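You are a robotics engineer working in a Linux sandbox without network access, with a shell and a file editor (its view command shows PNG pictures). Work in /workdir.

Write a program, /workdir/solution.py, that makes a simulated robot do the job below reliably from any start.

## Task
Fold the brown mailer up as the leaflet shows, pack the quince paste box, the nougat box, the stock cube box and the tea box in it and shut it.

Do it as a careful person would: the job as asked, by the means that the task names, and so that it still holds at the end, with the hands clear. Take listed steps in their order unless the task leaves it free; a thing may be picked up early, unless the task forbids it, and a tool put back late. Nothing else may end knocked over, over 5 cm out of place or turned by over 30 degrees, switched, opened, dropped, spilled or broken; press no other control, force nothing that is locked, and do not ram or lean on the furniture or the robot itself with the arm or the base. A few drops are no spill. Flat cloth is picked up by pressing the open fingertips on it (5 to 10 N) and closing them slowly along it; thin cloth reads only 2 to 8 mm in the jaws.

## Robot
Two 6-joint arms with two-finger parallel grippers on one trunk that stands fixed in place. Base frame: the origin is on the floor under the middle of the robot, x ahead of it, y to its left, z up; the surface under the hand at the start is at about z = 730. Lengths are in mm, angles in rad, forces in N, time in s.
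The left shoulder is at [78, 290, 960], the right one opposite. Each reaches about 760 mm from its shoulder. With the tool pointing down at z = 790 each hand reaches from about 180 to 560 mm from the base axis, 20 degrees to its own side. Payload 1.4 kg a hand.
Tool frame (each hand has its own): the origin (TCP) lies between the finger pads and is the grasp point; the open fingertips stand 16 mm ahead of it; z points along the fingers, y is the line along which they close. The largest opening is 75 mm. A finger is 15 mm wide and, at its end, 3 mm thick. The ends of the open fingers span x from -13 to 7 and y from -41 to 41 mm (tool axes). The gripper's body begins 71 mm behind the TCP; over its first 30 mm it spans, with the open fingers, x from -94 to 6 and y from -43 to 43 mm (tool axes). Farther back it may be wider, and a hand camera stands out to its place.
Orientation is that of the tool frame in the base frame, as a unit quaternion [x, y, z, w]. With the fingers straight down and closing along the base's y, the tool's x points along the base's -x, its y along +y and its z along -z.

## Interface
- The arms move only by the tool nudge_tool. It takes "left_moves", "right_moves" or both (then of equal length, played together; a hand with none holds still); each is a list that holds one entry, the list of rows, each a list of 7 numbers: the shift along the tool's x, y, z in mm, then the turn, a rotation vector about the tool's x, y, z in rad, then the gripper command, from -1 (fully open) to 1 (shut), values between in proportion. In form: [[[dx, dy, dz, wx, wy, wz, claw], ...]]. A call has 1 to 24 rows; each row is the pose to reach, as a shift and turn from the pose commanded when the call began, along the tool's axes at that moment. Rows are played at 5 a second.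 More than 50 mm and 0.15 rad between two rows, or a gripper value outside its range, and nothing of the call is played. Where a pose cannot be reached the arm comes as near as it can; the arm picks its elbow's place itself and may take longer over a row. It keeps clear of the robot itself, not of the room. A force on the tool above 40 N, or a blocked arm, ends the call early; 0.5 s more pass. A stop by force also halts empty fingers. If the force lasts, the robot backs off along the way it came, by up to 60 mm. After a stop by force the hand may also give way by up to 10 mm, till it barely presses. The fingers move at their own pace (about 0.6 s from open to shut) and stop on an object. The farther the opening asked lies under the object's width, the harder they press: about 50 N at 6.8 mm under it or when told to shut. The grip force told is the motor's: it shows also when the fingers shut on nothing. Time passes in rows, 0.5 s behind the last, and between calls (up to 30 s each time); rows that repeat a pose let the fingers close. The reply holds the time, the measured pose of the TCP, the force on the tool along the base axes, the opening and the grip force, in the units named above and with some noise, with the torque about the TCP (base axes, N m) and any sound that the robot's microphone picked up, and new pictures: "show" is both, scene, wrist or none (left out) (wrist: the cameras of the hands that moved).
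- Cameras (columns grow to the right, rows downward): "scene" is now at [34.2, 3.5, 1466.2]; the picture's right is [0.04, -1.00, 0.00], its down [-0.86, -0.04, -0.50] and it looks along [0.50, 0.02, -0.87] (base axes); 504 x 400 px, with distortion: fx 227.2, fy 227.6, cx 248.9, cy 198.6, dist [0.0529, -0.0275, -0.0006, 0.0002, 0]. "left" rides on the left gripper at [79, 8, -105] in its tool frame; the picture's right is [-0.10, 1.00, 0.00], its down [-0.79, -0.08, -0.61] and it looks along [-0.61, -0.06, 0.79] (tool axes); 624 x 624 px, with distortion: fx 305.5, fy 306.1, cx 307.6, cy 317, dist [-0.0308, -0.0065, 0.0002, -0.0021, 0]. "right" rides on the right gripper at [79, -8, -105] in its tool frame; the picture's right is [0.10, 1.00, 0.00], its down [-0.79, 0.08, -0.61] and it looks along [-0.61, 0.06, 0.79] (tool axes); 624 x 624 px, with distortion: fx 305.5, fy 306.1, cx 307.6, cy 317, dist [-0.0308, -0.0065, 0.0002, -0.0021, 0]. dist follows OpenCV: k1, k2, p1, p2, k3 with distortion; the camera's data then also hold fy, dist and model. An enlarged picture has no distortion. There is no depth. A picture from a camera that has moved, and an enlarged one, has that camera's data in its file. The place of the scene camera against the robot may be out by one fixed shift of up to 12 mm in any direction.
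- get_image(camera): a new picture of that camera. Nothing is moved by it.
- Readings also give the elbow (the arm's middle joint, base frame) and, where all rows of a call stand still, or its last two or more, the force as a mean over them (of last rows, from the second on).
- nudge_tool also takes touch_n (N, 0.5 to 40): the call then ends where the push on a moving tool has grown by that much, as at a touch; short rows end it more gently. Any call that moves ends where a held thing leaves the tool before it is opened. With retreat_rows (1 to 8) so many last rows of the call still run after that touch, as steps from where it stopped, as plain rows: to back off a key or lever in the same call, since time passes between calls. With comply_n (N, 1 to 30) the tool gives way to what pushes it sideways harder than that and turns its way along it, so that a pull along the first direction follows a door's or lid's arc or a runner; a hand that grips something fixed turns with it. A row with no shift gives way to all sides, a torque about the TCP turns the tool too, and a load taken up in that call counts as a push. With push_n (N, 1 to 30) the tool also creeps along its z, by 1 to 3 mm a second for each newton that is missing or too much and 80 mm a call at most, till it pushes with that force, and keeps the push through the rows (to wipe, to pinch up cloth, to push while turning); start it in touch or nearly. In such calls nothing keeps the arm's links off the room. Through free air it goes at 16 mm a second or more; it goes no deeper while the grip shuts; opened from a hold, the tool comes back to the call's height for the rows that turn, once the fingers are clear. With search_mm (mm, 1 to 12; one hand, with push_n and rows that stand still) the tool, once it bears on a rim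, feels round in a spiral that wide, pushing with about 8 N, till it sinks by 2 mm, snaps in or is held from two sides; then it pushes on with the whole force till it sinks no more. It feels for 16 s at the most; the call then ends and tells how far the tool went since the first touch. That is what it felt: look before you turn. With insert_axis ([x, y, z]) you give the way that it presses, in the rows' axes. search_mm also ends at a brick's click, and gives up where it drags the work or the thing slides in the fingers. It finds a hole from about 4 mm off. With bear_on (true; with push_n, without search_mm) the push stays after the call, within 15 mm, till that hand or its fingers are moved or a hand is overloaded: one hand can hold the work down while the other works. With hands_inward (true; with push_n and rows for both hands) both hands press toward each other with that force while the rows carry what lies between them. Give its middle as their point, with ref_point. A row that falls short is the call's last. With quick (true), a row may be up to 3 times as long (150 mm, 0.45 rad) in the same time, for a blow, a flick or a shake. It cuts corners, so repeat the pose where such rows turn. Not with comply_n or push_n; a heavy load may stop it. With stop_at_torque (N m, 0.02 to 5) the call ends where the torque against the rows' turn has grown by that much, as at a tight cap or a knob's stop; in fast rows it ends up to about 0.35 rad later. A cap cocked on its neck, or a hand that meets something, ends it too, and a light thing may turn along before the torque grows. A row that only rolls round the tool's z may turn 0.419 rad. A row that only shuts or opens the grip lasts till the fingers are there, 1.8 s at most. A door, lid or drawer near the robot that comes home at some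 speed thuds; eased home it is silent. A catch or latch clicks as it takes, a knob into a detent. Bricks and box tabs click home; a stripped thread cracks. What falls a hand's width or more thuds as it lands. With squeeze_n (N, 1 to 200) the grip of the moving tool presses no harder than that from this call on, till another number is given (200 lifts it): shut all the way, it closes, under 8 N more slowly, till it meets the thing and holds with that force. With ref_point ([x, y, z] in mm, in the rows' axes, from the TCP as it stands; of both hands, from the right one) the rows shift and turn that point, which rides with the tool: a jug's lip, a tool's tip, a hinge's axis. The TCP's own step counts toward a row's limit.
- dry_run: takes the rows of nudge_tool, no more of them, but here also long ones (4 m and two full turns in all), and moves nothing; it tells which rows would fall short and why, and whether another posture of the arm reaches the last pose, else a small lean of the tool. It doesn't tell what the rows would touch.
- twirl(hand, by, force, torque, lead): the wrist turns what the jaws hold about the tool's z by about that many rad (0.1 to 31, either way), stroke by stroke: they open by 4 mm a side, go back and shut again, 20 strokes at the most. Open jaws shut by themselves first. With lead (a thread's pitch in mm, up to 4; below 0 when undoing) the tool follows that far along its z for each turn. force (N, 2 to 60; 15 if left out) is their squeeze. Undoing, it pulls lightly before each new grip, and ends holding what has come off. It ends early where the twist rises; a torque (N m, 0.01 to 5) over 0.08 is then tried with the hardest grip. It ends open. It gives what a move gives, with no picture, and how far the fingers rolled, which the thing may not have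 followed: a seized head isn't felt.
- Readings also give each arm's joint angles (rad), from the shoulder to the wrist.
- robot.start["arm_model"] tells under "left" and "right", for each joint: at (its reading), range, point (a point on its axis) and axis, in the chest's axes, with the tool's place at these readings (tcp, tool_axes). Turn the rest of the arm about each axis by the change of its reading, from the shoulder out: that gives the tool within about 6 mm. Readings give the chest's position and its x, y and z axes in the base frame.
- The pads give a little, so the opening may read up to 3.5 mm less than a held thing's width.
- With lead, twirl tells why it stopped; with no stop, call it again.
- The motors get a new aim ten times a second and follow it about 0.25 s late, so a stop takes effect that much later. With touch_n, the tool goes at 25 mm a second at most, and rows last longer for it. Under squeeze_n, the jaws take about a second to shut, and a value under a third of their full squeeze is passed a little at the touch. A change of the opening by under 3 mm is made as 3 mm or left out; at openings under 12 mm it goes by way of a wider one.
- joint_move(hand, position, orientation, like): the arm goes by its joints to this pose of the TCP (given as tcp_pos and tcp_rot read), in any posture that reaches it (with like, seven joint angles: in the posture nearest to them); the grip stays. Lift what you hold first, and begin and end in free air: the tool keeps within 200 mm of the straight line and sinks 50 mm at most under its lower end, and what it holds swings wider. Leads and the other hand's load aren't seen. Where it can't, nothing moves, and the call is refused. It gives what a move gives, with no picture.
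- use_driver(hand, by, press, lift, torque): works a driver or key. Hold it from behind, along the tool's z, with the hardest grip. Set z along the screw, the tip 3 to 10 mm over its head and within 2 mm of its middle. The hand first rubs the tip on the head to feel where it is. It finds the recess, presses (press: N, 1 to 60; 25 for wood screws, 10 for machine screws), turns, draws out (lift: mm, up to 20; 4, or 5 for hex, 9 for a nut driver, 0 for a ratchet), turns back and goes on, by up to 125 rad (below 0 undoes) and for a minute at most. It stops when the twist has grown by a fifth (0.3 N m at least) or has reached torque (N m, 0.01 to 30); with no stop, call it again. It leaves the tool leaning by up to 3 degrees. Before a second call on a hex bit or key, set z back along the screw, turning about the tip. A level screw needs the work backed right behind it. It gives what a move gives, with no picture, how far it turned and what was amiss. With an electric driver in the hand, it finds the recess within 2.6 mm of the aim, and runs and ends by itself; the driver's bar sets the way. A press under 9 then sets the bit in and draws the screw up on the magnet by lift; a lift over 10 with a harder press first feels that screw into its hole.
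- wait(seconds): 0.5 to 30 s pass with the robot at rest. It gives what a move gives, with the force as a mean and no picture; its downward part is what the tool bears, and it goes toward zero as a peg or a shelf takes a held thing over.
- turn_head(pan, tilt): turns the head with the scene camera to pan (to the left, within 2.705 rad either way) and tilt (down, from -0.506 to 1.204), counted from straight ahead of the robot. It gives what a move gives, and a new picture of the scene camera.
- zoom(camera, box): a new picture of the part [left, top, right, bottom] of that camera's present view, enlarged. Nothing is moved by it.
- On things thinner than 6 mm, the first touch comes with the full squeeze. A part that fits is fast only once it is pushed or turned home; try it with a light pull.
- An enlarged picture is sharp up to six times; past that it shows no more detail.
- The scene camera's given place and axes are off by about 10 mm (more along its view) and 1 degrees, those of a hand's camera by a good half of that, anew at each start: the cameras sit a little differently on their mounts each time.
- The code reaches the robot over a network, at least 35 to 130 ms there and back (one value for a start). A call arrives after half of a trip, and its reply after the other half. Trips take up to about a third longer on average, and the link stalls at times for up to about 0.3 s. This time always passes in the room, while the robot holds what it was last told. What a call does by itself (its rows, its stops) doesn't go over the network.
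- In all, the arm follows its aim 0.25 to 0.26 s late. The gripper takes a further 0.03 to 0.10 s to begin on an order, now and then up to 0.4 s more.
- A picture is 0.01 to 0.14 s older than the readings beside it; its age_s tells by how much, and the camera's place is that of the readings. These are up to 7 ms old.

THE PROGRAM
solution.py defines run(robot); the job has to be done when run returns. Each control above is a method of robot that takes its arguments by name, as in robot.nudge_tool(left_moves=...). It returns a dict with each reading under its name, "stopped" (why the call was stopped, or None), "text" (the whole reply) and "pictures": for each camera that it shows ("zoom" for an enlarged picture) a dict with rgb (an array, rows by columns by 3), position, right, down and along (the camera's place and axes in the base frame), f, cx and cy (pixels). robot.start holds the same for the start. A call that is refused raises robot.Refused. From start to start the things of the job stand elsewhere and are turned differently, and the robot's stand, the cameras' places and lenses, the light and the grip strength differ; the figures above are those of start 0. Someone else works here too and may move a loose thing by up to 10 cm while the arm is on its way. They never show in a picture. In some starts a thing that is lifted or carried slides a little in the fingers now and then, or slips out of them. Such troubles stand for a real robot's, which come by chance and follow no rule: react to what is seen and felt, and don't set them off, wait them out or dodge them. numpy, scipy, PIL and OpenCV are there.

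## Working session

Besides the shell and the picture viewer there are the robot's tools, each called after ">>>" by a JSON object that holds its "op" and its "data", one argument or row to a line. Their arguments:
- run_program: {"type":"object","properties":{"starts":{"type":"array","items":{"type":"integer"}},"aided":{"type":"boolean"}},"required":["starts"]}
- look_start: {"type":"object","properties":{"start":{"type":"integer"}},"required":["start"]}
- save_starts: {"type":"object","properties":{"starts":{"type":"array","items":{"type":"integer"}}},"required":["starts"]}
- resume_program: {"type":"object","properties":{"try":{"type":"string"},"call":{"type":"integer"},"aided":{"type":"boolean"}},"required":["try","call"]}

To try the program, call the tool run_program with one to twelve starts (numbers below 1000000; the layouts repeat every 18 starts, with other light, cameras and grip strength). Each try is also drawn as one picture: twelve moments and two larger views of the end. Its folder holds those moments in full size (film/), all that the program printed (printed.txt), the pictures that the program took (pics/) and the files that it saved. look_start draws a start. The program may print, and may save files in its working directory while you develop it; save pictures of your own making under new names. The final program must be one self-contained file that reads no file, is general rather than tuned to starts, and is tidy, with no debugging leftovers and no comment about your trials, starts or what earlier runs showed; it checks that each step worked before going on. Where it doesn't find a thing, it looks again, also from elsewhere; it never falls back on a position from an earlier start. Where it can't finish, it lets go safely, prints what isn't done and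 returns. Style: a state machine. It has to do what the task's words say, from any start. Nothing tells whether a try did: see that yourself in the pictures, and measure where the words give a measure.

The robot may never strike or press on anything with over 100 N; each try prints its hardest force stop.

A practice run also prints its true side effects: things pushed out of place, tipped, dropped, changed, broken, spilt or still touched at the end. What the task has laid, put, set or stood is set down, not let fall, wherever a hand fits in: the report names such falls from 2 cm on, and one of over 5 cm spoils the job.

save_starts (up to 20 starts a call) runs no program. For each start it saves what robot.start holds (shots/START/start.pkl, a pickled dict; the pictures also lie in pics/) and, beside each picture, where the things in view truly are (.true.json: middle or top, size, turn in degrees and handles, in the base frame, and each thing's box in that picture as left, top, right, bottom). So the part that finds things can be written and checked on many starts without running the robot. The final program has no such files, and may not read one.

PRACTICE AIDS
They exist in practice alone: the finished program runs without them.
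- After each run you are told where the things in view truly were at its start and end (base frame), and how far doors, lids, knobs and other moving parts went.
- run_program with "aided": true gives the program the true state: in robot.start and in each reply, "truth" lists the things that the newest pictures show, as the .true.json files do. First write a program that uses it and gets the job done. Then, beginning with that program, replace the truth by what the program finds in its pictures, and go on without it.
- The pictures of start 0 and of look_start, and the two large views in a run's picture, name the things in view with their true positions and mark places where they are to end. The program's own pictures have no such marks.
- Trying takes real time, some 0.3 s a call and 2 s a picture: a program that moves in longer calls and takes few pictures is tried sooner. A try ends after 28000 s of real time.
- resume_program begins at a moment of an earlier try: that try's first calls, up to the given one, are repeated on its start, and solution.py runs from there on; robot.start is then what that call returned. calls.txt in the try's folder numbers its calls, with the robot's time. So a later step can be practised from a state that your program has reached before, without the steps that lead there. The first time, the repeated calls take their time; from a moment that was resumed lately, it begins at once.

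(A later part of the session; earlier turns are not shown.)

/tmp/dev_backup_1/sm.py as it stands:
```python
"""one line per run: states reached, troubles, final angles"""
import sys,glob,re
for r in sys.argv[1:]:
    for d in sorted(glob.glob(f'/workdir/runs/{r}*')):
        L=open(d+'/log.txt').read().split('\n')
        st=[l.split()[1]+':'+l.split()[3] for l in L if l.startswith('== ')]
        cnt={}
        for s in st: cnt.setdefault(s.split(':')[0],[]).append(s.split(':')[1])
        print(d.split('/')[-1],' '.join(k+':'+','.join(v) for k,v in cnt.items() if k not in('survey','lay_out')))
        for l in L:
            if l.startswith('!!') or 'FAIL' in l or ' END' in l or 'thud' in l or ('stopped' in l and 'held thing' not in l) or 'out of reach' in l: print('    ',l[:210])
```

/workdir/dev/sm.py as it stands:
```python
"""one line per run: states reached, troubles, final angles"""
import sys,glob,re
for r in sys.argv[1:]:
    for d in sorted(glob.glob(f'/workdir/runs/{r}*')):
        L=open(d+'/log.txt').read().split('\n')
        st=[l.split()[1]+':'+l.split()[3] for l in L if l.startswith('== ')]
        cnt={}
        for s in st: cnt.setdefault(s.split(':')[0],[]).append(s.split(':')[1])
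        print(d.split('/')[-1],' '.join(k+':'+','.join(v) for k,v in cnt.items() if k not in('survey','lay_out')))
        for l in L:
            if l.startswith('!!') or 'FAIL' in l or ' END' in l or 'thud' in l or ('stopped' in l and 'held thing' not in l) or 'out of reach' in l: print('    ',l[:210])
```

>>> {"op": "run_program", "data": {
  "starts": [3,9,6,7,8,10,12,13],
  "aided": true
}}

```text
start 3: the program ran to its end; ended at 1047 s after 420 calls; force stops 0; side effects: none; picture: runs/103_start3/film.png
truly, at the start (base frame, mm): brown mailer middle [303.0, 139.0, 731.0], turned -120.0 degrees; quince paste box middle [483.0, 420.0, 739.0], turned 169.0 degrees; brown mailer inside top [307.0, 137.0, 733.0], turned -120.0 degrees; nougat box middle [272.0, -265.0, 739.0], turned -69.0 degrees; stock cube box middle [306.0, 436.0, 739.0], turned -131.0 degrees; tea box middle [496.0, -188.0, 739.0], turned 177.0 degrees; brown mailer left front ear middle [289.0, 284.0, 731.0], turned to -0.0 degrees (shut 90.0, open 0.0); brown mailer left outer wall middle [366.0, 249.0, 731.0], turned to -0.0 degrees (shut 90.0, open 0.0); brown mailer left wall top middle [381.0, 277.0, 731.0], turned to 0.0 degrees (shut 90.0, open 0.0); brown mailer left inner wall middle [397.0, 304.0, 731.0], turned to 0.0 degrees (shut 90.0, open 0.0); brown mailer front wall middle [229.0, 181.0, 731.0], turned to 0.0 degrees (shut 90.0, open 0.0); brown mailer left back ear middle [435.0, 202.0, 731.0], turned to 0.0 degrees (shut 90.0, open 0.0); brown mailer back wall middle [377.0, 97.0, 731.0], turned to -0.0 degrees (shut 90.0, open 0.0); brown mailer left lid wing middle [504.0, 149.0, 731.0], turned to 0.0 degrees (shut 90.0, open 0.0); brown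 mailer right front ear middle [171.0, 76.0, 731.0], turned to -0.0 degrees (shut 90.0, open 0.0); brown mailer right outer wall middle [240.0, 28.0, 731.0], turned to -0.0 degrees (shut 90.0, open 0.0)
truly, at the end (base frame, mm): brown mailer middle [405.0, -12.0, 731.0], turned -69.0 degrees; quince paste box middle [383.0, 19.0, 742.0], turned -156.0 degrees; brown mailer inside top [409.0, -10.0, 733.0], turned -69.0 degrees; nougat box middle [374.0, -27.0, 761.0], turned -69.0 degrees; stock cube box middle [414.0, -12.0, 761.0], turned 111.0 degrees; tea box middle [416.0, -41.0, 742.0], turned -156.0 degrees; brown mailer left lid wing middle [409.0, 91.0, 845.0], turned to 69.3 degrees (shut 90.0, open 0.0); brown mailer right wall top middle [439.0, -101.0, 788.0], turned to 91.6 degrees (shut 90.0, open 0.0); brown mailer left wall top middle [371.0, 77.0, 788.0], turned to 93.2 degrees (shut 90.0, open 0.0); brown mailer left outer wall middle [370.0, 81.0, 760.0], turned to 89.5 degrees (shut 90.0, open 0.0); brown mailer right outer wall middle [440.0, -104.0, 760.0], turned to 89.5 degrees (shut 90.0, open 0.0); brown mailer right lid wing middle [473.0, -81.0, 845.0], turned to 83.8 degrees (shut 90.0, open 0.0); brown mailer right inner wall middle [437.0, -97.0, 760.0], turned to 87.7 degrees (shut 90.0, open 0.0)
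truly, parts that move: brown mailer left front ear turns from 90 (shut) to 0 (open) degrees: -0 at the start, -0 to 93.5 on the way, 89.5 at the end; brown mailer left outer wall turns from 90 (shut) to 0 (open) degrees: -0 at the start, -2 to 90.7 on the way, 89.5 at the end; brown mailer left wall top turns from 90 (shut) to 0 (open) degrees: 0 at the start, 0 to 95.6 on the way, 93.2 at the end; brown mailer left inner wall turns from 90 (shut) to 0 (open) degrees: 0 at the start, 0 to 104.4 on the way, 86.1 at the end; brown mailer front wall turns from 90 (shut) to 0 (open) degrees: 0 at the start, -1.4 to 121 on the way, 89.8 at the end; brown mailer left back ear turns from 90 (shut) to 0 (open) degrees: 0 at the start, -1.4 to 92.5 on the way, 89.5 at the end; brown mailer back wall turns from 90 (shut) to 0 (open) degrees: -0 at the start, -0.1 to 138.1 on the way, 89.4 at the end; brown mailer left lid wing turns from 90 (shut) to 0 (open) degrees: 0 at the start, -1.2 to 132 on the way, 69.3 at the end
!! 325 shut the lid does not stay shut shut:1968
shut: the lid does not stay shut
!! 347 shut the mailer is not seen as it should be shut:1966,recognise:1211,locate:1196
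shut: the mailer is not seen as it should be
!! 369 shut the mailer is not seen as it should be shut:1966,recognise:1211,locate:1196
shut: the mailer is not seen as it should be
!! 391 shut the mailer is not seen as it should be shut:1966,recognise:1211,locate:1196
shut: the mailer is not seen as it should be
!! 413 shut the mailer is not seen as it should be shut:1966,recognise:1211,locate:1196
shut: the mailer is not seen as it should be
Not done: the step 'shut' and those after it.

start 9: the program ran to its end; ended at 300 s after 200 calls; force stops 0; side effects: ob box front is still touched; ob box right inner is still touched; picture: runs/103_start9/film.png
truly, at the start (base frame, mm): brown mailer middle [422.0, -60.0, 731.0], turned 111.0 degrees; quince paste box middle [368.0, 378.0, 739.0], turned -107.0 degrees; brown mailer inside top [419.0, -62.0, 733.0], turned 111.0 degrees; nougat box middle [358.0, -353.0, 739.0], turned 50.0 degrees; stock cube box middle [237.0, 290.0, 739.0], turned 176.0 degrees; tea box middle [539.0, -371.0, 739.0], turned 19.0 degrees; brown mailer right inner wall middle [355.0, 117.0, 731.0], turned to 0.0 degrees (shut 90.0, open 0.0); brown mailer right wall top middle [366.0, 88.0, 731.0], turned to 0.0 degrees (shut 90.0, open 0.0); brown mailer right outer wall middle [377.0, 58.0, 731.0], turned to -0.0 degrees (shut 90.0, open 0.0); brown mailer right front ear middle [458.0, 81.0, 731.0], turned to -0.0 degrees (shut 90.0, open 0.0); brown mailer right back ear middle [302.0, 22.0, 731.0], turned to 0.0 degrees (shut 90.0, open 0.0); brown mailer right lid wing middle [226.0, -20.0, 731.0], turned to 0.0 degrees (shut 90.0, open 0.0); brown mailer front wall middle [502.0, -30.0, 731.0], turned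 to 0.0 degrees (shut 90.0, open 0.0); brown mailer back wall middle [343.0, -91.0, 731.0], turned to -0.0 degrees (shut 90.0, open 0.0); brown mailer lid middle [265.0, -120.0, 731.0], turned to -0.0 degrees (shut 90.0, open 0.0); brown mailer left lid wing middle [302.0, -221.0, 731.0], turned to 0.0 degrees (shut 90.0, open 0.0)
truly, at the end (base frame, mm): brown mailer middle [361.0, -4.0, 789.0], turned 160.0 degrees; quince paste box middle [359.0, 433.0, 739.0], turned 179.0 degrees; brown mailer inside top [360.0, -5.0, 785.0], turned 160.0 degrees; nougat box middle [545.0, -438.0, 739.0], turned 0.0 degrees; stock cube box middle [483.0, 430.0, 739.0], turned 180.0 degrees; tea box middle [415.0, -440.0, 739.0], turned 0.0 degrees; brown mailer front wall middle [361.0, -5.0, 874.0], turned to 2.0 degrees (shut 90.0, open 0.0); brown mailer lid middle [322.0, -109.0, 732.0], turned to 0.9 degrees (shut 90.0, open 0.0); brown mailer tuck flap middle [295.0, -184.0, 732.0], turned to 0.1 degrees (shut 90.0, open 0.0); brown mailer right lid wing middle [221.0, -73.0, 732.0], turned to 0.1 degrees (shut 90.0, open 0.0); brown mailer back wall middle [351.0, -31.0, 732.0], turned to 89.3 degrees (shut 90.0, open 0.0); brown mailer right front ear middle [248.0, 36.0, 873.0], turned to 0.0 degrees (shut 90.0, open 0.0); brown mailer left front ear middle [473.0, -46.0, 873.0], turned to -0.0 degrees (shut 90.0, open 0.0); brown mailer left lid wing middle [423.0, -147.0, 732.0], turned to 0.5 degrees (shut 90.0, open 0.0); brown mailer right back ear middle [239.0, 12.0, 732.0], turned to 0.4 degrees (shut 90.0, open 0.0); brown mailer right outer wall middle [243.0, 42.0, 789.0], turned to -4.2 degrees (shut 90.0, open 0.0)
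truly, parts that move: brown mailer right inner wall turns from 90 (shut) to 0 (open) degrees: 0 at the start, -0.1 to 0 on the way, -0.1 at the end; brown mailer right wall top turns from 90 (shut) to 0 (open) degrees: 0 at the start, -4.8 to 0 on the way, -4.8 at the end; brown mailer right outer wall turns from 90 (shut) to 0 (open) degrees: -0 at the start, -7.1 to 3 on the way, -4.2 at the end; brown mailer right front ear turns from 90 (shut) to 0 (open) degrees: -0 at the start, -0 to 0.1 on the way, 0 at the end; brown mailer right back ear turns from 90 (shut) to 0 (open) degrees: 0 at the start, -1.2 to 0.4 on the way, 0.4 at the end; brown mailer right lid wing turns from 90 (shut) to 0 (open) degrees: 0 at the start, 0 to 0.1 on the way, 0.1 at the end; brown mailer front wall turns from 90 (shut) to 0 (open) degrees: 0 at the start, -2.5 to 8.6 on the way, 2 at the end; brown mailer back wall turns from 90 (shut) to 0 (open) degrees: -0 at the start, -0.1 to 94 on the way, 89.3 at the end
!! 133 walls a move was cut short: a pose was out of reach walls:1669,fine:2168,play:389
walls: a move was cut short: a pose was out of reach
!! 151 walls a move was cut short: a pose was out of reach walls:1669,fine:2168,play:389
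walls: a move was cut short: a pose was out of reach
!! 158 recover a move was cut short: a pose was out of reach recover:1987,stop_work:1980,free:1326,fine:2168,play:389
recover: a move was cut short: a pose was out of reach
!! 165 recover a move was cut short: a pose was out of reach recover:1987,stop_work:1980,free:1326,fine:2168,play:389
recover: a move was cut short: a pose was out of reach
!! 172 recover a move was cut short: a pose was out of reach recover:1987,stop_work:1980,free:1326,fine:2168,play:389
recover: a move was cut short: a pose was out of reach
!! 179 recover a move was cut short: a pose was out of reach recover:1987,stop_work:1980,free:1326,fine:2168,play:389
recover: a move was cut short: a pose was out of reach
!! 186 recover a move was cut short: a pose was out of reach recover:1987,stop_work:1980,free:1326,fine:2168,play:389
recover: a move was cut short: a pose was out of reach
letting go: a move was cut short: a pose was out of reach
letting go: a move was cut short: a pose was out of reach
Not done: the step 'walls' and those after it.

start 6: the program ran to its end; ended at 831 s after 436 calls; force stops 0; side effects: none; picture: runs/103_start6/film.png
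truly, at the start (base frame, mm): brown mailer middle [396.0, -54.0, 731.0], turned -60.0 degrees; quince paste box middle [379.0, 304.0, 739.0], turned 24.0 degrees; brown mailer inside top [399.0, -52.0, 733.0], turned -60.0 degrees; nougat box middle [272.0, -411.0, 739.0], turned -127.0 degrees; stock cube box middle [447.0, 176.0, 739.0], turned 44.0 degrees; tea box middle [555.0, -279.0, 739.0], turned -140.0 degrees; brown mailer left back ear middle [409.0, 91.0, 731.0], turned to 0.0 degrees (shut 90.0, open 0.0); brown mailer right front ear middle [383.0, -200.0, 731.0], turned to -0.0 degrees (shut 90.0, open 0.0); brown mailer left inner wall middle [302.0, 111.0, 731.0], turned to 0.0 degrees (shut 90.0, open 0.0); brown mailer left wall top middle [317.0, 84.0, 731.0], turned to 0.0 degrees (shut 90.0, open 0.0); brown mailer left outer wall middle [333.0, 56.0, 731.0], turned to -0.0 degrees (shut 90.0, open 0.0); brown mailer left lid wing middle [490.0, 124.0, 731.0], turned to 0.0 degrees (shut 90.0, open 0.0); brown mailer front wall middle [322.0, -96.0, 731.0], turned to 0.0 degrees (shut 90.0, open 0.0); brown mailer right outer wall middle [459.0, -164.0, 731.0], turned to -0.0 degrees (shut 90.0, open 0.0); brown mailer right wall top middle [475.0, -192.0, 731.0], turned to 0.0 degrees (shut 90.0, open 0.0); brown mailer right inner wall middle [490.0, -219.0, 731.0], turned to 0.0 degrees (shut 90.0, open 0.0)
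truly, at the end (base frame, mm): brown mailer middle [475.0, 2.0, 731.0], turned -98.0 degrees; quince paste box middle [483.0, 39.0, 742.0], turned -8.0 degrees; brown mailer inside top [479.0, 2.0, 733.0], turned -98.0 degrees; nougat box middle [429.0, 9.0, 751.0], turned -98.0 degrees; stock cube box middle [462.0, -6.0, 761.0], turned -98.0 degrees; tea box middle [473.0, -33.0, 742.0], turned 172.0 degrees
truly, parts that move: brown mailer left back ear turns from 90 (shut) to 0 (open) degrees: 0 at the start, -95 to 157.9 on the way, 89.5 at the end; brown mailer right front ear turns from 90 (shut) to 0 (open) degrees: -0 at the start, -0 to 93.4 on the way, 89.5 at the end; brown mailer left inner wall turns from 90 (shut) to 0 (open) degrees: 0 at the start, -0.1 to 105.7 on the way, 87.1 at the end; brown mailer left wall top turns from 90 (shut) to 0 (open) degrees: 0 at the start, -0.1 to 98.5 on the way, 94.9 at the end; brown mailer left outer wall turns from 90 (shut) to 0 (open) degrees: -0 at the start, -8.1 to 90.6 on the way, 89.5 at the end; brown mailer left lid wing turns from 90 (shut) to 0 (open) degrees: 0 at the start, -3.2 to 133.1 on the way, 71.7 at the end; brown mailer front wall turns from 90 (shut) to 0 (open) degrees: 0 at the start, -1.4 to 121.1 on the way, 89.6 at the end; brown mailer right outer wall turns from 90 (shut) to 0 (open) degrees: -0 at the start, -2.1 to 90.6 on the way, 89.5 at the end
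!! 311 pack the nougat box does not lie in its place pack:1874
pack: the nougat box does not lie in its place
!! 333 wings the left wing is not folded wings:1905
wings: the left wing is not folded
!! 387 shut a move was cut short: stopped in row 24 (right hand): the arm was blocked (hand on something outside); the com shut:1961,fine:2168,play:389
shut: a move was cut short: stopped in row 24 (right hand): the arm was blocked (hand on something outside); the commanded pose is now the measured one
!! 397 crease the right hand cannot reach [534.  -7. 972.] crease:1926,approach:1303,reach:1266
crease: the right hand cannot reach [534.  -7. 972.]
!! 405 crease the right hand cannot reach [534.  -7. 972.] crease:1926,approach:1303,reach:1266
crease: the right hand cannot reach [534.  -7. 972.]
!! 413 crease the right hand cannot reach [534.  -7. 972.] crease:1926,approach:1303,reach:1266
crease: the right hand cannot reach [534.  -7. 972.]
!! 421 crease the right hand cannot reach [534.  -7. 972.] crease:1926,approach:1303,reach:1266
crease: the right hand cannot reach [534.  -7. 972.]
!! 429 crease the right hand cannot reach [534.  -7. 972.] crease:1926,approach:1303,reach:1266
crease: the right hand cannot reach [534.  -7. 972.]
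Not done: the step 'crease' and those after it.

start 7: the program ran to its end; ended at 821 s after 425 calls; force stops 0; side effects: none; picture: runs/103_start7/film.png
truly, at the start (base frame, mm): brown mailer middle [301.0, 64.0, 731.0], turned -81.0 degrees; quince paste box middle [429.0, 279.0, 739.0], turned 59.0 degrees; brown mailer inside top [305.0, 65.0, 733.0], turned -81.0 degrees; nougat box middle [249.0, -258.0, 739.0], turned -63.0 degrees; stock cube box middle [259.0, 338.0, 739.0], turned -106.0 degrees; tea box middle [422.0, -252.0, 739.0], turned -63.0 degrees; brown mailer right wall top middle [326.0, -93.0, 731.0], turned to 0.0 degrees (shut 90.0, open 0.0); brown mailer right inner wall middle [331.0, -124.0, 731.0], turned to 0.0 degrees (shut 90.0, open 0.0); brown mailer right outer wall middle [321.0, -62.0, 731.0], turned to -0.0 degrees (shut 90.0, open 0.0); brown mailer left back ear middle [365.0, 195.0, 731.0], turned to 0.0 degrees (shut 90.0, open 0.0); brown mailer right front ear middle [238.0, -68.0, 731.0], turned to -0.0 degrees (shut 90.0, open 0.0); brown mailer left lid wing middle [451.0, 197.0, 731.0], turned to 0.0 degrees (shut 90.0, open 0.0); brown mailer right back ear middle [403.0, -41.0, 731.0], turned to 0.0 degrees (shut 90.0, open 0.0); brown mailer left wall top middle [276.0, 221.0, 731.0], turned to 0.0 degrees (shut 90.0, open 0.0); brown mailer left inner wall middle [271.0, 252.0, 731.0], turned to 0.0 degrees (shut 90.0, open 0.0); brown mailer left outer wall middle [281.0, 189.0, 731.0], turned to -0.0 degrees (shut 90.0, open 0.0)
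truly, at the end (base frame, mm): brown mailer middle [421.0, 0.0, 731.0], turned -92.0 degrees; stock cube box middle [449.0, -6.0, 761.0], turned 87.0 degrees; brown mailer right wall top middle [417.0, -95.0, 788.0], turned to 91.6 degrees (shut 90.0, open 0.0); brown mailer left wall top middle [425.0, 95.0, 788.0], turned to 93.6 degrees (shut 90.0, open 0.0); brown mailer right front ear middle [385.0, -94.0, 759.0], turned to 89.5 degrees (shut 90.0, open 0.0); brown mailer right outer wall middle [417.0, -98.0, 760.0], turned to 89.5 degrees (shut 90.0, open 0.0); brown mailer left outer wall middle [425.0, 99.0, 760.0], turned to 89.5 degrees (shut 90.0, open 0.0); brown mailer right inner wall middle [417.0, -91.0, 760.0], turned to 87.6 degrees (shut 90.0, open 0.0); brown mailer right lid wing middle [417.0, -87.0, 766.0], turned to 88.9 degrees (shut 90.0, open 0.0); brown mailer left inner wall middle [425.0, 91.0, 760.0], turned to 85.6 degrees (shut 90.0, open 0.0); brown mailer left lid wing middle [424.0, 87.0, 766.0], turned to 88.9 degrees (shut 90.0, open 0.0)
truly, parts that move: brown mailer right wall top turns from 90 (shut) to 0 (open) degrees: 0 at the start, 0 to 93 on the way, 91.6 at the end; brown mailer right inner wall turns from 90 (shut) to 0 (open) degrees: 0 at the start, 0 to 108.2 on the way, 87.6 at the end; brown mailer right outer wall turns from 90 (shut) to 0 (open) degrees: -0 at the start, -2 to 90.7 on the way, 89.5 at the end; brown mailer left back ear turns from 90 (shut) to 0 (open) degrees: 0 at the start, -78.7 to 161.3 on the way, 89.5 at the end; brown mailer right front ear turns from 90 (shut) to 0 (open) degrees: -0 at the start, -0 to 93.6 on the way, 89.5 at the end; brown mailer left lid wing turns from 90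 (shut) to 0 (open) degrees: 0 at the start, -3.3 to 131 on the way, 88.9 at the end; brown mailer right back ear turns from 90 (shut) to 0 (open) degrees: 0 at the start, 0 to 93 on the way, 89.5 at the end; brown mailer left wall top turns from 90 (shut) to 0 (open) degrees: 0 at the start, -0.9 to 98.4 on the way, 93.6 at the end
!! 368 shut the lid does not stay shut shut:1968
shut: the lid does not stay shut
!! 378 catch_lid todo catch_lid:1948
catch_lid: todo
!! 388 catch_lid todo catch_lid:1948
catch_lid: todo
!! 398 catch_lid todo catch_lid:1948
catch_lid: todo
!! 408 catch_lid todo catch_lid:1948
catch_lid: todo
!! 418 catch_lid todo catch_lid:1948
catch_lid: todo
Not done: the step 'catch_lid' and those after it.

start 8: the program ran to its end; ended at 375 s after 232 calls; force stops 0; side effects: none; picture: runs/103_start8/film.png
truly, at the start (base frame, mm): brown mailer middle [343.0, 15.0, 731.0], turned 160.0 degrees; quince paste box middle [537.0, 213.0, 739.0], turned 7.0 degrees; brown mailer inside top [341.0, 11.0, 733.0], turned 160.0 degrees; nougat box middle [352.0, -368.0, 739.0], turned 57.0 degrees; stock cube box middle [283.0, 264.0, 739.0], turned 3.0 degrees; tea box middle [529.0, -375.0, 739.0], turned -95.0 degrees; brown mailer left lid wing middle [386.0, -182.0, 731.0], turned to 0.0 degrees (shut 90.0, open 0.0); brown mailer lid middle [285.0, -144.0, 731.0], turned to -0.0 degrees (shut 90.0, open 0.0); brown mailer tuck flap middle [257.0, -218.0, 731.0], turned to -0.0 degrees (shut 90.0, open 0.0); brown mailer front wall middle [372.0, 94.0, 731.0], turned to 0.0 degrees (shut 90.0, open 0.0); brown mailer left back ear middle [426.0, -105.0, 731.0], turned to 0.0 degrees (shut 90.0, open 0.0); brown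 mailer right front ear middle [259.0, 134.0, 731.0], turned to -0.0 degrees (shut 90.0, open 0.0); brown mailer back wall middle [313.0, -65.0, 731.0], turned to -0.0 degrees (shut 90.0, open 0.0); brown mailer right outer wall middle [223.0, 58.0, 731.0], turned to -0.0 degrees (shut 90.0, open 0.0); brown mailer right wall top middle [194.0, 69.0, 731.0], turned to -0.0 degrees (shut 90.0, open 0.0); brown mailer right lid wing middle [183.0, -107.0, 731.0], turned to 0.0 degrees (shut 90.0, open 0.0)
truly, at the end (base frame, mm): brown mailer middle [343.0, -47.0, 775.0], turned 148.0 degrees; quince paste box middle [359.0, 437.0, 739.0], turned -1.0 degrees; brown mailer inside top [341.0, -50.0, 773.0], turned 148.0 degrees; nougat box middle [552.0, -495.0, 739.0], turned -1.0 degrees; stock cube box middle [483.0, 436.0, 739.0], turned -1.0 degrees; tea box middle [433.0, -433.0, 739.0], turned 179.0 degrees; brown mailer tuck flap middle [220.0, -240.0, 732.0], turned to 0.1 degrees (shut 90.0, open 0.0); brown mailer left lid wing middle [354.0, -231.0, 732.0], turned to 0.4 degrees (shut 90.0, open 0.0); brown mailer lid middle [263.0, -172.0, 732.0], turned to 0.5 degrees (shut 90.0, open 0.0); brown mailer left back ear middle [410.0, -165.0, 732.0], turned to 1.2 degrees (shut 90.0, open 0.0); brown mailer left inner wall middle [503.0, -149.0, 775.0], turned to -0.0 degrees (shut 90.0, open 0.0); brown mailer left wall top middle [477.0, -133.0, 775.0], turned to 0.0 degrees (shut 90.0, open 0.0); brown mailer left outer wall middle [450.0, -115.0, 775.0], turned to 0.4 degrees (shut 90.0, open 0.0); brown mailer back wall middle [308.0, -102.0, 732.0], turned to 49.2 degrees (shut 90.0, open 0.0); brown mailer right front ear middle [270.0, 62.0, 840.0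], turned to 0.0 degrees (shut 90.0, open 0.0); brown mailer right lid wing middle [171.0, -116.0, 732.0], turned to 0.1 degrees (shut 90.0, open 0.0)
truly, parts that move: brown mailer left lid wing turns from 90 (shut) to 0 (open) degrees: 0 at the start, 0 to 0.4 on the way, 0.4 at the end; brown mailer lid turns from 90 (shut) to 0 (open) degrees: -0 at the start, -0 to 0.6 on the way, 0.5 at the end; brown mailer tuck flap turns from 90 (shut) to 0 (open) degrees: -0 at the start, -0 to 0.1 on the way, 0.1 at the end; brown mailer front wall turns from 90 (shut) to 0 (open) degrees: 0 at the start, -3.4 to 8.3 on the way, 0.6 at the end; brown mailer left back ear turns from 90 (shut) to 0 (open) degrees: 0 at the start, 0 to 1.7 on the way, 1.2 at the end; brown mailer right front ear turns from 90 (shut) to 0 (open) degrees: -0 at the start, -0 to -0 on the way, 0 at the end; brown mailer back wall turns from 90 (shut) to 0 (open) degrees: -0 at the start, -0 to 95.1 on the way, 49.2 at the end; brown mailer right outer wall turns from 90 (shut) to 0 (open) degrees: -0 at the start, -5.9 to 3 on the way, -0.8 at the end
!! 135 walls a move was cut short: a pose was out of reach walls:1669,fine:2168,play:389
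walls: a move was cut short: a pose was out of reach
!! 153 walls a move was cut short: a pose was out of reach walls:1669,fine:2168,play:389
walls: a move was cut short: a pose was out of reach
!! 168 lift a move was cut short: a pose was out of reach lift:1630,fine:2168,play:389
lift: a move was cut short: a pose was out of reach
!! 182 lift a move was cut short: a pose was out of reach lift:1630,fine:2168,play:389
lift: a move was cut short: a pose was out of reach
!! 196 lift a move was cut short: a pose was out of reach lift:1630,fine:2168,play:389
lift: a move was cut short: a pose was out of reach
!! 210 lift a move was cut short: a pose was out of reach lift:1630,fine:2168,play:389
lift: a move was cut short: a pose was out of reach
!! 224 lift a move was cut short: a pose was out of reach lift:1630,fine:2168,play:389
lift: a move was cut short: a pose was out of reach
Not done: the step 'lift' and those after it.

start 10: the program ran to its end; ended at 175 s after 132 calls; force stops 0; side effects: none; picture: runs/103_start10/film.png
truly, at the start (base frame, mm): brown mailer middle [442.0, 18.0, 731.0], turned -98.0 degrees; quince paste box middle [586.0, 232.0, 739.0], turned -3.0 degrees; brown mailer inside top [446.0, 17.0, 733.0], turned -98.0 degrees; nougat box middle [577.0, -325.0, 739.0], turned -43.0 degrees; stock cube box middle [462.0, 293.0, 739.0], turned 23.0 degrees; tea box middle [411.0, -419.0, 739.0], turned 159.0 degrees; brown mailer left front ear middle [374.0, 147.0, 731.0], turned to -0.0 degrees (shut 90.0, open 0.0); brown mailer front wall middle [358.0, 29.0, 731.0], turned to 0.0 degrees (shut 90.0, open 0.0); brown mailer left outer wall middle [458.0, 143.0, 731.0], turned to -0.0 degrees (shut 90.0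, open 0.0); brown mailer left wall top middle [463.0, 175.0, 731.0], turned to 0.0 degrees (shut 90.0, open 0.0); brown mailer left inner wall middle [467.0, 206.0, 731.0], turned to 0.0 degrees (shut 90.0, open 0.0); brown mailer right front ear middle [343.0, -90.0, 731.0], turned to -0.0 degrees (shut 90.0, open 0.0); brown mailer right inner wall middle [417.0, -171.0, 731.0], turned to 0.0 degrees (shut 90.0, open 0.0); brown mailer right wall top middle [421.0, -140.0, 731.0], turned to 0.0 degrees (shut 90.0, open 0.0); brown mailer left back ear middle [540.0, 125.0, 731.0], turned to 0.0 degrees (shut 90.0, open 0.0); brown mailer right outer wall middle [425.0, -108.0, 731.0], turned to -0.0 degrees (shut 90.0, open 0.0)
truly, at the end (base frame, mm): brown mailer middle [442.0, 18.0, 731.0], turned -98.0 degrees; quince paste box middle [360.0, 435.0, 739.0], turned -1.0 degrees; brown mailer inside top [446.0, 17.0, 733.0], turned -98.0 degrees; nougat box middle [577.0, -325.0, 739.0], turned -43.0 degrees; stock cube box middle [462.0, 293.0, 739.0], turned 23.0 degrees; tea box middle [411.0, -417.0, 739.0], turned 160.0 degrees; brown mailer left inner wall middle [467.0, 206.0, 731.0], turned to 0.0 degrees (shut 90.0, open 0.0); brown mailer right inner wall middle [417.0, -171.0, 731.0], turned to 0.0 degrees (shut 90.0, open 0.0); brown mailer left front ear middle [374.0, 147.0, 731.0], turned to -0.0 degrees (shut 90.0, open 0.0); brown mailer left wall top middle [463.0, 175.0, 731.0], turned to 0.0 degrees (shut 90.0, open 0.0); brown mailer right wall top middle [421.0, -140.0, 731.0], turned to 0.0 degrees (shut 90.0, open 0.0); brown mailer left outer wall middle [458.0, 143.0, 731.0], turned to -0.0 degrees (shut 90.0, open 0.0); brown mailer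 right front ear middle [343.0, -90.0, 731.0], turned to -0.0 degrees (shut 90.0, open 0.0); brown mailer right outer wall middle [425.0, -108.0, 731.0], turned to -0.0 degrees (shut 90.0, open 0.0)
truly, parts that move: brown mailer left front ear turns from 90 (shut) to 0 (open) degrees: -0 at the start, -0 to -0 on the way, -0 at the end; brown mailer front wall turns from 90 (shut) to 0 (open) degrees: 0 at the start, 0 to 0 on the way, 0 at the end; brown mailer left outer wall turns from 90 (shut) to 0 (open) degrees: -0 at the start, -0 to -0 on the way, -0 at the end; brown mailer left wall top turns from 90 (shut) to 0 (open) degrees: 0 at the start, 0 to 0 on the way, 0 at the end; brown mailer left inner wall turns from 90 (shut) to 0 (open) degrees: 0 at the start, 0 to 0 on the way, 0 at the end; brown mailer right front ear turns from 90 (shut) to 0 (open) degrees: -0 at the start, -0 to -0 on the way, -0 at the end; brown mailer right inner wall turns from 90 (shut) to 0 (open) degrees: 0 at the start, 0 to 0 on the way, 0 at the end; brown mailer right wall top turns from 90 (shut) to 0 (open) degrees: 0 at the start, 0 to 0 on the way, 0 at the end
!! 52 clear the tea box is not between the fingers clear:1573,put_aside:1559,pick:1394,check_grip:1418
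clear: the tea box is not between the fingers
!! 70 clear the tea box is not between the fingers clear:1573,put_aside:1559,pick:1394,check_grip:1418
clear: the tea box is not between the fingers
!! 88 clear the tea box is not between the fingers clear:1573,put_aside:1559,pick:1394,check_grip:1418
clear: the tea box is not between the fingers
!! 106 clear the tea box is not between the fingers clear:1573,put_aside:1559,pick:1394,check_grip:1418
clear: the tea box is not between the fingers
!! 124 clear the tea box is not between the fingers clear:1573,put_aside:1559,pick:1394,check_grip:1418
clear: the tea box is not between the fingers
Not done: the step 'clear' and those after it.

start 12: the program ran to its end; ended at 747 s after 344 calls; force stops 0; side effects: none; picture: runs/103_start12/film.png
truly, at the start (base frame, mm): brown mailer middle [519.0, 24.0, 732.0], turned 49.0 degrees; quince paste box middle [614.0, 389.0, 739.0], turned 148.0 degrees; brown mailer inside top [516.0, 26.0, 733.0], turned 49.0 degrees; nougat box middle [420.0, -191.0, 739.0], turned -179.0 degrees; stock cube box middle [472.0, 487.0, 739.0], turned 33.0 degrees; tea box middle [624.0, -183.0, 739.0], turned -166.0 degrees; brown mailer tuck flap middle [332.0, 187.0, 731.0], turned to 0.0 degrees (shut 90.0, open 0.0); brown mailer left inner wall middle [394.0, -120.0, 732.0], turned to 0.0 degrees (shut 90.0, open 0.0); brown mailer right lid wing middle [462.0, 216.0, 732.0], turned to 0.0 degrees (shut 90.0, open 0.0); brown mailer left front ear middle [504.0, -122.0, 732.0], turned to -0.0 degrees (shut 90.0, open 0.0); brown mailer left wall top middle [415.0, -96.0, 732.0], turned to 0.0 degrees (shut 90.0, open 0.0)
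truly, at the end (base frame, mm): brown mailer middle [416.0, 2.0, 731.0], turned -91.0 degrees; stock cube box middle [445.0, -3.0, 761.0], turned -91.0 degrees; brown mailer right wall top middle [415.0, -93.0, 788.0], turned to 90.9 degrees (shut 90.0, open 0.0); brown mailer left wall top middle [417.0, 97.0, 788.0], turned to 91.8 degrees (shut 90.0, open 0.0); brown mailer right outer wall middle [415.0, -97.0, 760.0], turned to 89.5 degrees (shut 90.0, open 0.0); brown mailer left outer wall middle [417.0, 100.0, 760.0], turned to 89.5 degrees (shut 90.0, open 0.0); brown mailer right inner wall middle [415.0, -90.0, 760.0], turned to 88.3 degrees (shut 90.0, open 0.0); brown mailer right lid wing middle [414.0, -86.0, 766.0], turned to 88.9 degrees (shut 90.0, open 0.0); brown mailer left inner wall middle [417.0, 93.0, 760.0], turned to 87.4 degrees (shut 90.0, open 0.0)
truly, parts that move: brown mailer tuck flap turns from 90 (shut) to 0 (open) degrees: 0 at the start, -0.7 to 172 on the way, 102.1 at the end; brown mailer left inner wall turns from 90 (shut) to 0 (open) degrees: 0 at the start, 0 to 106.2 on the way, 87.4 at the end; brown mailer right lid wing turns from 90 (shut) to 0 (open) degrees: 0 at the start, -1.3 to 130.4 on the way, 88.9 at the end; brown mailer left front ear turns from 90 (shut) to 0 (open) degrees: -0 at the start, -0 to 94 on the way, 89.5 at the end; brown mailer left wall top turns from 90 (shut) to 0 (open) degrees: 0 at the start, 0 to 98.2 on the way, 91.8 at the end; brown mailer lid turns from 90 (shut) to 0 (open) degrees: 0 at the start, -3.3 to 91.5 on the way, 90.1 at the end; brown mailer left lid wing turns from 90 (shut) to 0 (open) degrees: 0 at the start, -4 to 131.8 on the way, 88.9 at the end; brown mailer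 back wall turns from 90 (shut) to 0 (open) degrees: -0 at the start, -0 to 139 on the way, 91.3 at the end
The mailer is folded, packed and shut.

start 13: the program ran to its end; ended at 1085 s after 477 calls; force stops 0; side effects: none; picture: runs/103_start13/film.png
truly, at the start (base frame, mm): brown mailer middle [465.0, -16.0, 731.0], turned -112.0 degrees; quince paste box middle [579.0, 317.0, 739.0], turned 170.0 degrees; brown mailer inside top [468.0, -18.0, 733.0], turned -112.0 degrees; nougat box middle [416.0, -356.0, 739.0], turned -152.0 degrees; stock cube box middle [425.0, 274.0, 739.0], turned -119.0 degrees; tea box middle [673.0, -393.0, 739.0], turned -164.0 degrees; brown mailer front wall middle [386.0, 15.0, 731.0], turned to 0.0 degrees (shut 90.0, open 0.0); brown mailer left front ear middle [431.0, 126.0, 731.0], turned to -0.0 degrees (shut 90.0, open 0.0); brown mailer right front ear middle [343.0, -97.0, 731.0], turned to -0.0 degrees (shut 90.0, open 0.0); brown mailer left outer wall middle [511.0, 102.0, 731.0], turned to -0.0 degrees (shut 90.0, open 0.0); brown mailer right outer wall middle [418.0, -134.0, 731.0], turned to -0.0 degrees (shut 90.0, open 0.0); brown mailer left wall top middle [523.0, 131.0, 731.0], turned to 0.0 degrees (shut 90.0, open 0.0); brown mailer right wall top middle [406.0, -164.0, 731.0], turned to 0.0 degrees (shut 90.0, open 0.0); brown mailer left inner wall middle [535.0, 161.0, 731.0], turned to 0.0 degrees (shut 90.0, open 0.0); brown mailer right inner wall middle [394.0, -193.0, 731.0], turned to 0.0 degrees (shut 90.0, open 0.0); brown mailer back wall middle [544.0, -48.0, 731.0], turned to -0.0 degrees (shut 90.0, open 0.0)
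truly, at the end (base frame, mm): brown mailer middle [409.0, -19.0, 731.0], turned -71.0 degrees; quince paste box middle [386.0, 10.0, 742.0], turned -160.0 degrees; brown mailer inside top [412.0, -18.0, 733.0], turned -71.0 degrees; nougat box middle [376.0, -26.0, 761.0], turned -70.0 degrees; stock cube box middle [421.0, -23.0, 761.0], turned 110.0 degrees; tea box middle [416.0, -52.0, 742.0], turned -162.0 degrees; brown mailer left lid wing middle [417.0, 78.0, 845.0], turned to 83.1 degrees (shut 90.0, open 0.0); brown mailer right wall top middle [439.0, -109.0, 788.0], turned to 93.2 degrees (shut 90.0, open 0.0); brown mailer right lid wing middle [476.0, -94.0, 845.0], turned to 74.3 degrees (shut 90.0, open 0.0); brown mailer right outer wall middle [440.0, -112.0, 760.0], turned to 89.5 degrees (shut 90.0, open 0.0); brown mailer left wall top middle [378.0, 71.0, 788.0], turned to 90.6 degrees (shut 90.0, open 0.0); brown mailer right inner wall middle [438.0, -106.0, 760.0], turned to 86.0 degrees (shut 90.0, open 0.0)
truly, parts that move: brown mailer front wall turns from 90 (shut) to 0 (open) degrees: 0 at the start, -3.4 to 121 on the way, 89.8 at the end; brown mailer left front ear turns from 90 (shut) to 0 (open) degrees: -0 at the start, -0 to 92.3 on the way, 89.5 at the end; brown mailer right front ear turns from 90 (shut) to 0 (open) degrees: -0 at the start, -0 to 93.1 on the way, 89.5 at the end; brown mailer left outer wall turns from 90 (shut) to 0 (open) degrees: -0 at the start, -2.2 to 90.5 on the way, 89.5 at the end; brown mailer right outer wall turns from 90 (shut) to 0 (open) degrees: -0 at the start, -0.3 to 90.5 on the way, 89.5 at the end; brown mailer left wall top turns from 90 (shut) to 0 (open) degrees: 0 at the start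, -0.2 to 93.4 on the way, 90.6 at the end; brown mailer right wall top turns from 90 (shut) to 0 (open) degrees: 0 at the start, 0 to 98.2 on the way, 93.2 at the end; brown mailer left inner wall turns from 90 (shut) to 0 (open) degrees: 0 at the start, -0.1 to 110.2 on the way, 88.7 at the end
!! 382 shut the lid does not stay shut shut:1968
shut: the lid does not stay shut
!! 404 shut the lid does not stay shut shut:1968
shut: the lid does not stay shut
!! 426 shut the mailer is not seen as it should be shut:1966,recognise:1211,locate:1196
shut: the mailer is not seen as it should be
!! 448 shut the mailer is not seen as it should be shut:1966,recognise:1211,locate:1196
shut: the mailer is not seen as it should be
!! 470 shut the mailer is not seen as it should be shut:1966,recognise:1211,locate:1196
shut: the mailer is not seen as it should be
Not done: the step 'shut' and those after it.
```

```bash
cd /workdir/dev; python3 sm.py 103
```

```text
103_start10 calibrate:6,16 clear:27,42,60,78,96,114 recover:53,71,89,107
     !! clear Trouble('the tea box is not between the fingers') clear:1573,put_aside:1559,pick:1394,check_grip:1418
     [53] FAIL [442.0, 18.0, 731.0] -98.0 0 
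     !! clear Trouble('the tea box is not between the fingers') clear:1573,put_aside:1559,pick:1394,check_grip:1418
     [71] FAIL [442.0, 18.0, 731.0] -98.0 0 
     !! clear Trouble('the tea box is not between the fingers') clear:1573,put_aside:1559,pick:1394,check_grip:1418
     [89] FAIL [442.0, 18.0, 731.0] -98.0 0 
     !! clear Trouble('the tea box is not between the fingers') clear:1573,put_aside:1559,pick:1394,check_grip:1418
     [107] FAIL [442.0, 18.0, 731.0] -98.0 0 
     !! clear Trouble('the tea box is not between the fingers') clear:1573,put_aside:1559,pick:1394,check_grip:1418
     [125] FAIL [442.0, 18.0, 731.0] -98.0 0 
     [132] END [442.0, 18.0, 731.0] -98.0 0 
103_start12 calibrate:6,17 clear:28,43,58,73 place:81,89 lift:90 walls:99 prop:108 ears:118,176 raise_side:134,190 roll_side:141,197 squeeze_side:142,198 lock_side:160,208 pack:222,237,252,268,292 wings:292,307,321 tuck:321 crease:326 shut:334
     [344] END [416.0, 2.0, 731.0] -91.0 0 Lfe=90 Linner=87 Louter=90 Ltop=92 Rfe=90 Rinner=88 Router=90 Rtop=91 Rwing=89
103_start13 calibrate:6,16 clear:28,43,58,73,84,99,114 place:122,130 lift:131 walls:140 prop:149 ears:159,211 raise_side:174,225 roll_side:181,232 squeeze_side:182,233 lock_side:195,246 pack:260,275,290,305,328 wings:328,343,357 tuck:357 crease:362,390,412,434,456 shut:373,395,417,439,461 recover:383,405,427,449
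     !! shut Trouble('the lid does not stay shut') shut:1968
     [383] FAIL [354.0, -10.0, 731.0] -95.0 0 Lfe=90 Louter=90 Ltop=91 Lwing=83 Rbe=90 Rfe=90 Rinner=86 Router=90 Rtop=94 Rwing=74
     !! shut Trouble('the lid does not stay shut') shut:1968
     [405] FAIL [373.0, -18.0, 731.0] -87.0 0 Lfe=90 Louter=90 Ltop=91 Lwing=83 Rbe=90 Rfe=90 Rinner=86 Router=90 Rtop=94 Rwing=74
     !! shut Trouble('the mailer is not seen as it should be') shut:1966,recognise:1211,locate:1196
     [427] FAIL [383.0, -20.0, 731.0] -83.0 0 Louter=90 Ltop=91 Lwing=83 Rbe=90 Rfe=90 Rinner=86 Router=90 Rtop=93 Rwing=74
     !! shut Trouble('the mailer is not seen as it should be') shut:1966,recognise:1211,locate:1196
     [449] FAIL [395.0, -20.0, 731.0] -77.0 0 Louter=90 Ltop=91 Lwing=83 Rbe=90 Rfe=90 Rinner=86 Router=90 Rtop=93 Rwing=74
     !! shut Trouble('the mailer is not seen as it should be') shut:1966,recognise:1211,locate:1196
     [471] FAIL [409.0, -19.0, 731.0] -71.0 0 Ltop=91 Lwing=83 Rfe=90 Rinner=86 Router=90 Rtop=93 Rwing=74
     [477] END [409.0, -19.0, 731.0] -71.0 0 Ltop=91 Lwing=83 Rfe=90 Rinner=86 Router=90 Rtop=93 Rwing=74
103_start3 calibrate:6,18 clear:30,45,60 place:68,76 lift:77 walls:86 prop:97 ears:107,154 raise_side:121,168 roll_side:130,175 squeeze_side:131,176 lock_side:141,186 pack:206,221,236,251,275 wings:275,290,304 tuck:304 crease:309,333,355,377,399 shut:316,338,360,382,404 recover:326,348,370,392
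     !! shut Trouble('the lid does not stay shut') shut:1968
     [326] FAIL [353.0, -7.0, 731.0] -92.0 0 Lfe=90 Linner=86 Louter=90 Ltop=94 Lwing=69 Rbe=90 Rinner=87 Router=90 Rtop=92 Rwing=84
     !! shut Trouble('the mailer is not seen as it should be') shut:1966,recognise:1211,locate:1196
     [348] FAIL [367.0, -11.0, 731.0] -86.0 0 Lfe=90 Linner=86 Louter=90 Ltop=93 Lwing=69 Rbe=90 Rinner=88 Router=90 Rtop=92 Rwing=84
     !! shut Trouble('the mailer is not seen as it should be') shut:1966,recognise:1211,locate:1196
     [370] FAIL [379.0, -13.0, 731.0] -81.0 0 Lbe=90 Lfe=90 Louter=90 Ltop=93 Lwing=69 Rbe=90 Rinner=88 Router=90 Rtop=92 Rwing=84
     !! shut Trouble('the mailer is not seen as it should be') shut:1966,recognise:1211,locate:1196
     [392] FAIL [392.0, -13.0, 731.0] -75.0 0 Lbe=90 Lfe=90 Linner=86 Louter=90 Ltop=93 Lwing=69 Rinner=88 Router=90 Rtop=92 Rwing=84
     !! shut Trouble('the mailer is not seen as it should be') shut:1966,recognise:1211,locate:1196
     [414] FAIL [405.0, -12.0, 731.0] -69.0 0 Lbe=90 Louter=90 Ltop=93 Lwing=69 Rinner=88 Router=90 Rtop=92 Rwing=84
     [420] END [405.0, -12.0, 731.0] -69.0 0 Lbe=90 Louter=90 Ltop=93 Lwing=69 Rinner=88 Router=90 Rtop=92 Rwing=84
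103_start6 calibrate:6,16 clear:28,43,58,73,88 place:96,107,119 lift:120 walls:129 prop:138 ears:147,196 raise_side:162,210 roll_side:169,217 squeeze_side:170,218 lock_side:180,228 pack:242,257,272,287,318 recover:312,334,388,398,406,414,422 wings:318,340,354,368 tuck:368 crease:373,397,405,413,421,429 shut:384
     !! pack Trouble('the nougat box does not lie in its place') pack:1874
     [312] FAIL [418.0, -1.0, 731.0] -117.0 0 Lfe=90 Rbe=90 Rinner=87 Router=90 Rtop=92
     !! wings Trouble('the left wing is not folded') wings:1905
     [334] FAIL [406.0, -7.0, 731.0] -90.0 0 Lfe=90 Linner=87 Louter=90 Ltop=92 Lwing=30 Rfe=90 Rinner=87 Router=90 Rtop=92
        <385> stopped in row 24 (right hand): the arm was blocked (hand on something outside); the commanded pose is now the measured one
     !! shut Trouble('a move was cut short: stopped in row 24 (right hand): the arm was blocked (hand on something outside); the commanded pose is now the measured one') shut:1961,fine:2168,play:389
     [388] FAIL [473.0, 2.0, 747.0] -98.0 17 back=91 front=90 Ltop=95 Lwing=72 lid=21 Rinner=88 Router=90 Rtop=91 Rwing=84 tuck=109
     !! crease Trouble('the right hand cannot reach [534.  -7. 972.]') crease:1926,approach:1303,reach:1266
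     [398] FAIL [475.0, 2.0, 731.0] -98.0 0 
     !! crease Trouble('the right hand cannot reach [534.  -7. 972.]') crease:1926,approach:1303,reach:1266
     [406] FAIL [475.0, 2.0, 731.0] -98.0 0 Rwing=84
     !! crease Trouble('the right hand cannot reach [534.  -7. 972.]') crease:1926,approach:1303,reach:1266
     [414] FAIL [475.0, 2.0, 731.0] -98.0 0 
     !! crease Trouble('the right hand cannot reach [534.  -7. 972.]') crease:1926,approach:1303,reach:1266
     [422] FAIL [475.0, 2.0, 731.0] -98.0 0 
     !! crease Trouble('the right hand cannot reach [534.  -7. 972.]') crease:1926,approach:1303,reach:1266
     [430] FAIL [475.0, 2.0, 731.0] -98.0 0 
     [436] END [475.0, 2.0, 731.0] -98.0 0 
103_start7 calibrate:6,18 clear:30,45,60,75,90 place:98,110,122 lift:123 walls:132 prop:141 ears:151,199 raise_side:168,213 roll_side:175,220 squeeze_side:176,221 lock_side:186,231 pack:248,263,278,293,317 wings:317,332,346 tuck:346 crease:351 shut:359 recover:369,379,389,399,409 catch_lid:378,388,398,408,418
     !! shut Trouble('the lid does not stay shut') shut:1968
     [369] FAIL [421.0, 0.0, 731.0] -92.0 0 Lfe=90 Linner=86 Louter=90 Ltop=94 Rbe=90 Rfe=90 Rinner=88 Router=90 Rtop=92 Rwing=89
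     !! catch_lid Trouble('todo') catch_lid:1948
     [379] FAIL [421.0, 0.0, 731.0] -92.0 0 Lfe=90 Linner=86 Louter=90 Ltop=94 Lwing=89 Rfe=90 Rinner=88 Router=90 Rtop=92 Rwing=89
     !! catch_lid Trouble('todo') catch_lid:1948
     [389] FAIL [421.0, 0.0, 731.0] -92.0 0 Lfe=90 Linner=86 Louter=90 Ltop=94 Lwing=89 Rfe=90 Rinner=88 Router=90 Rtop=92 Rwing=89
     !! catch_lid Trouble('todo') catch_lid:1948
     [399] FAIL [421.0, 0.0, 731.0] -92.0 0 Lfe=90 Linner=86 Louter=90 Ltop=94 Lwing=89 Rfe=90 Rinner=88 Router=90 Rtop=92 Rwing=89
     !! catch_lid Trouble('todo') catch_lid:1948
     [409] FAIL [421.0, 0.0, 731.0] -92.0 0 Lfe=90 Linner=86 Louter=90 Ltop=94 Lwing=89 Rfe=90 Rinner=88 Router=90 Rtop=92 Rwing=89
     !! catch_lid Trouble('todo') catch_lid:1948
     [419] FAIL [421.0, 0.0, 731.0] -92.0 0 Lfe=90 Linner=86 Louter=90 Ltop=94 Lwing=89 Rfe=90 Rinner=88 Router=90 Rtop=92 Rwing=89
     [425] END [421.0, 0.0, 731.0] -92.0 0 Lfe=90 Linner=86 Louter=90 Ltop=94 Lwing=89 Rfe=90 Rinner=88 Router=90 Rtop=92 Rwing=89
103_start8 calibrate:6,17 clear:29,44,59,78,89,104 place:112,120 lift:121,145,163,177,191,205,219 walls:130,148 recover:136,154,169,183,197,211
        <133> right hand out of reach, approached as far as the arm can: row 3 (row 3: the arm would meet the other arm; short by 9.0 mm and 0.035 rad)
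     !! walls Trouble('a move was cut short: a pose was out of reach') walls:1669,fine:2168,play:389
     [136] FAIL [391.0, 83.0, 788.0] 161.0 92 back=92 Lbe=1
        <151> right hand out of reach, approached as far as the arm can: row 4 (row 4: the arm would meet the other arm; short by 6.0 mm and 0.017 rad)
     !! walls Trouble('a move was cut short: a pose was out of reach') walls:1669,fine:2168,play:389
     [154] FAIL [359.0, -1.0, 788.0] 158.0 94 back=94 front=-2 Lbe=1 Router=-4 Rtop=-3
        <166> right hand out of reach, approached as far as the arm can: row 2 (row 2: the arm would meet the robot's body; short by 12.0 mm and 0.0 rad)
     !! lift Trouble('a move was cut short: a pose was out of reach') lift:1630,fine:2168,play:389
     [169] FAIL [343.0, -47.0, 775.0] 148.0 50 back=49 Rtop=-2
        <180> right hand out of reach, approached as far as the arm can: row 2 (row 2: the arm would meet the robot's body; short by 12.0 mm and 0.0 rad)
     !! lift Trouble('a move was cut short: a pose was out of reach') lift:1630,fine:2168,play:389
     [183] FAIL [343.0, -47.0, 775.0] 148.0 50 back=49 Rtop=-2
        <194> right hand out of reach, approached as far as the arm can: row 2 (row 2: the arm would meet the robot's body; short by 11.0 mm and 0.0 rad)
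     !! lift Trouble('a move was cut short: a pose was out of reach') lift:1630,fine:2168,play:389
     [197] FAIL [343.0, -47.0, 775.0] 148.0 50 back=49 Rtop=-2
        <208> right hand out of reach, approached as far as the arm can: row 2 (row 2: the arm would meet the robot's body; short by 12.0 mm and 0.0 rad)
     !! lift Trouble('a move was cut short: a pose was out of reach') lift:1630,fine:2168,play:389
     [211] FAIL [343.0, -47.0, 775.0] 148.0 50 back=49 Rtop=-2
        <222> right hand out of reach, approached as far as the arm can: row 2 (row 2: the arm would meet the robot's body; short by 11.0 mm and 0.0 rad)
     !! lift Trouble('a move was cut short: a pose was out of reach') lift:1630,fine:2168,play:389
     [225] FAIL [343.0, -47.0, 775.0] 148.0 50 back=49 Rtop=-2
     [232] END [343.0, -47.0, 775.0] 148.0 50 back=49
103_start9 calibrate:6,17 clear:30,45,60,75,86,101 place:109,118 lift:119,143 walls:128,146 recover:134,152,159,166,173,180
        <131> right hand out of reach, approached as far as the arm can: row 4 (row 4: the arm would meet the other arm; short by 9.0 mm and 0.017 rad)
     !! walls Trouble('a move was cut short: a pose was out of reach') walls:1669,fine:2168,play:389
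     [134] FAIL [384.0, 77.0, 788.0] 164.0 92 back=92
        <149> right hand out of reach, approached as far as the arm can: row 8 (row 8: the arm would meet the robot's body; short by 14.0 mm and 0.0 rad)
     !! walls Trouble('a move was cut short: a pose was out of reach') walls:1669,fine:2168,play:389
     [152] FAIL [360.0, -4.0, 788.0] 161.0 93 back=93 front=-1 Router=-6
        <156> right hand out of reach, approached as far as the arm can: row 4 (row 4: the arm would meet the robot's body; short by 12.0 mm and 0.0 rad)
     !! recover Trouble('a move was cut short: a pose was out of reach') recover:1987,stop_work:1980,free:1326,fine:2168,play:389
     [159] FAIL [361.0, -4.0, 788.0] 160.0 91 back=91 Router=-5
        <163> right hand out of reach, approached as far as the arm can: row 4 (row 4: the arm would meet the robot's body; short by 12.0 mm and 0.0 rad)
     !! recover Trouble('a move was cut short: a pose was out of reach') recover:1987,stop_work:1980,free:1326,fine:2168,play:389
     [166] FAIL [361.0, -4.0, 789.0] 160.0 91 back=90 front=2 Router=-4
        <170> right hand out of reach, approached as far as the arm can: row 4 (row 4: the arm would meet the robot's body; short by 13.0 mm and 0.0 rad)
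     !! recover Trouble('a move was cut short: a pose was out of reach') recover:1987,stop_work:1980,free:1326,fine:2168,play:389
     [173] FAIL [361.0, -4.0, 789.0] 160.0 90 back=90 front=2 Router=-4
        <177> right hand out of reach, approached as far as the arm can: row 4 (row 4: the arm would meet the robot's body; short by 13.0 mm and 0.0 rad)
     !! recover Trouble('a move was cut short: a pose was out of reach') recover:1987,stop_work:1980,free:1326,fine:2168,play:389
     [180] FAIL [361.0, -4.0, 789.0] 160.0 90 back=90 front=2 Router=-4
        <184> right hand out of reach, approached as far as the arm can: row 4 (row 4: the arm would meet the robot's body; short by 13.0 mm and 0.0 rad)
     !! recover Trouble('a move was cut short: a pose was out of reach') recover:1987,stop_work:1980,free:1326,fine:2168,play:389
     [187] FAIL [361.0, -4.0, 789.0] 160.0 90 back=90 front=2 Router=-4
        <191> right hand out of reach, approached as far as the arm can: row 4 (row 4: the arm would meet the robot's body; short by 11.0 mm and 0.0 rad)
        <197> right hand out of reach, approached as far as the arm can: row 4 (row 4: the arm would meet the robot's body; short by 13.0 mm and 0.0 rad)
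     [200] END [361.0, -4.0, 789.0] 160.0 90 back=89 front=2 Router=-4
```

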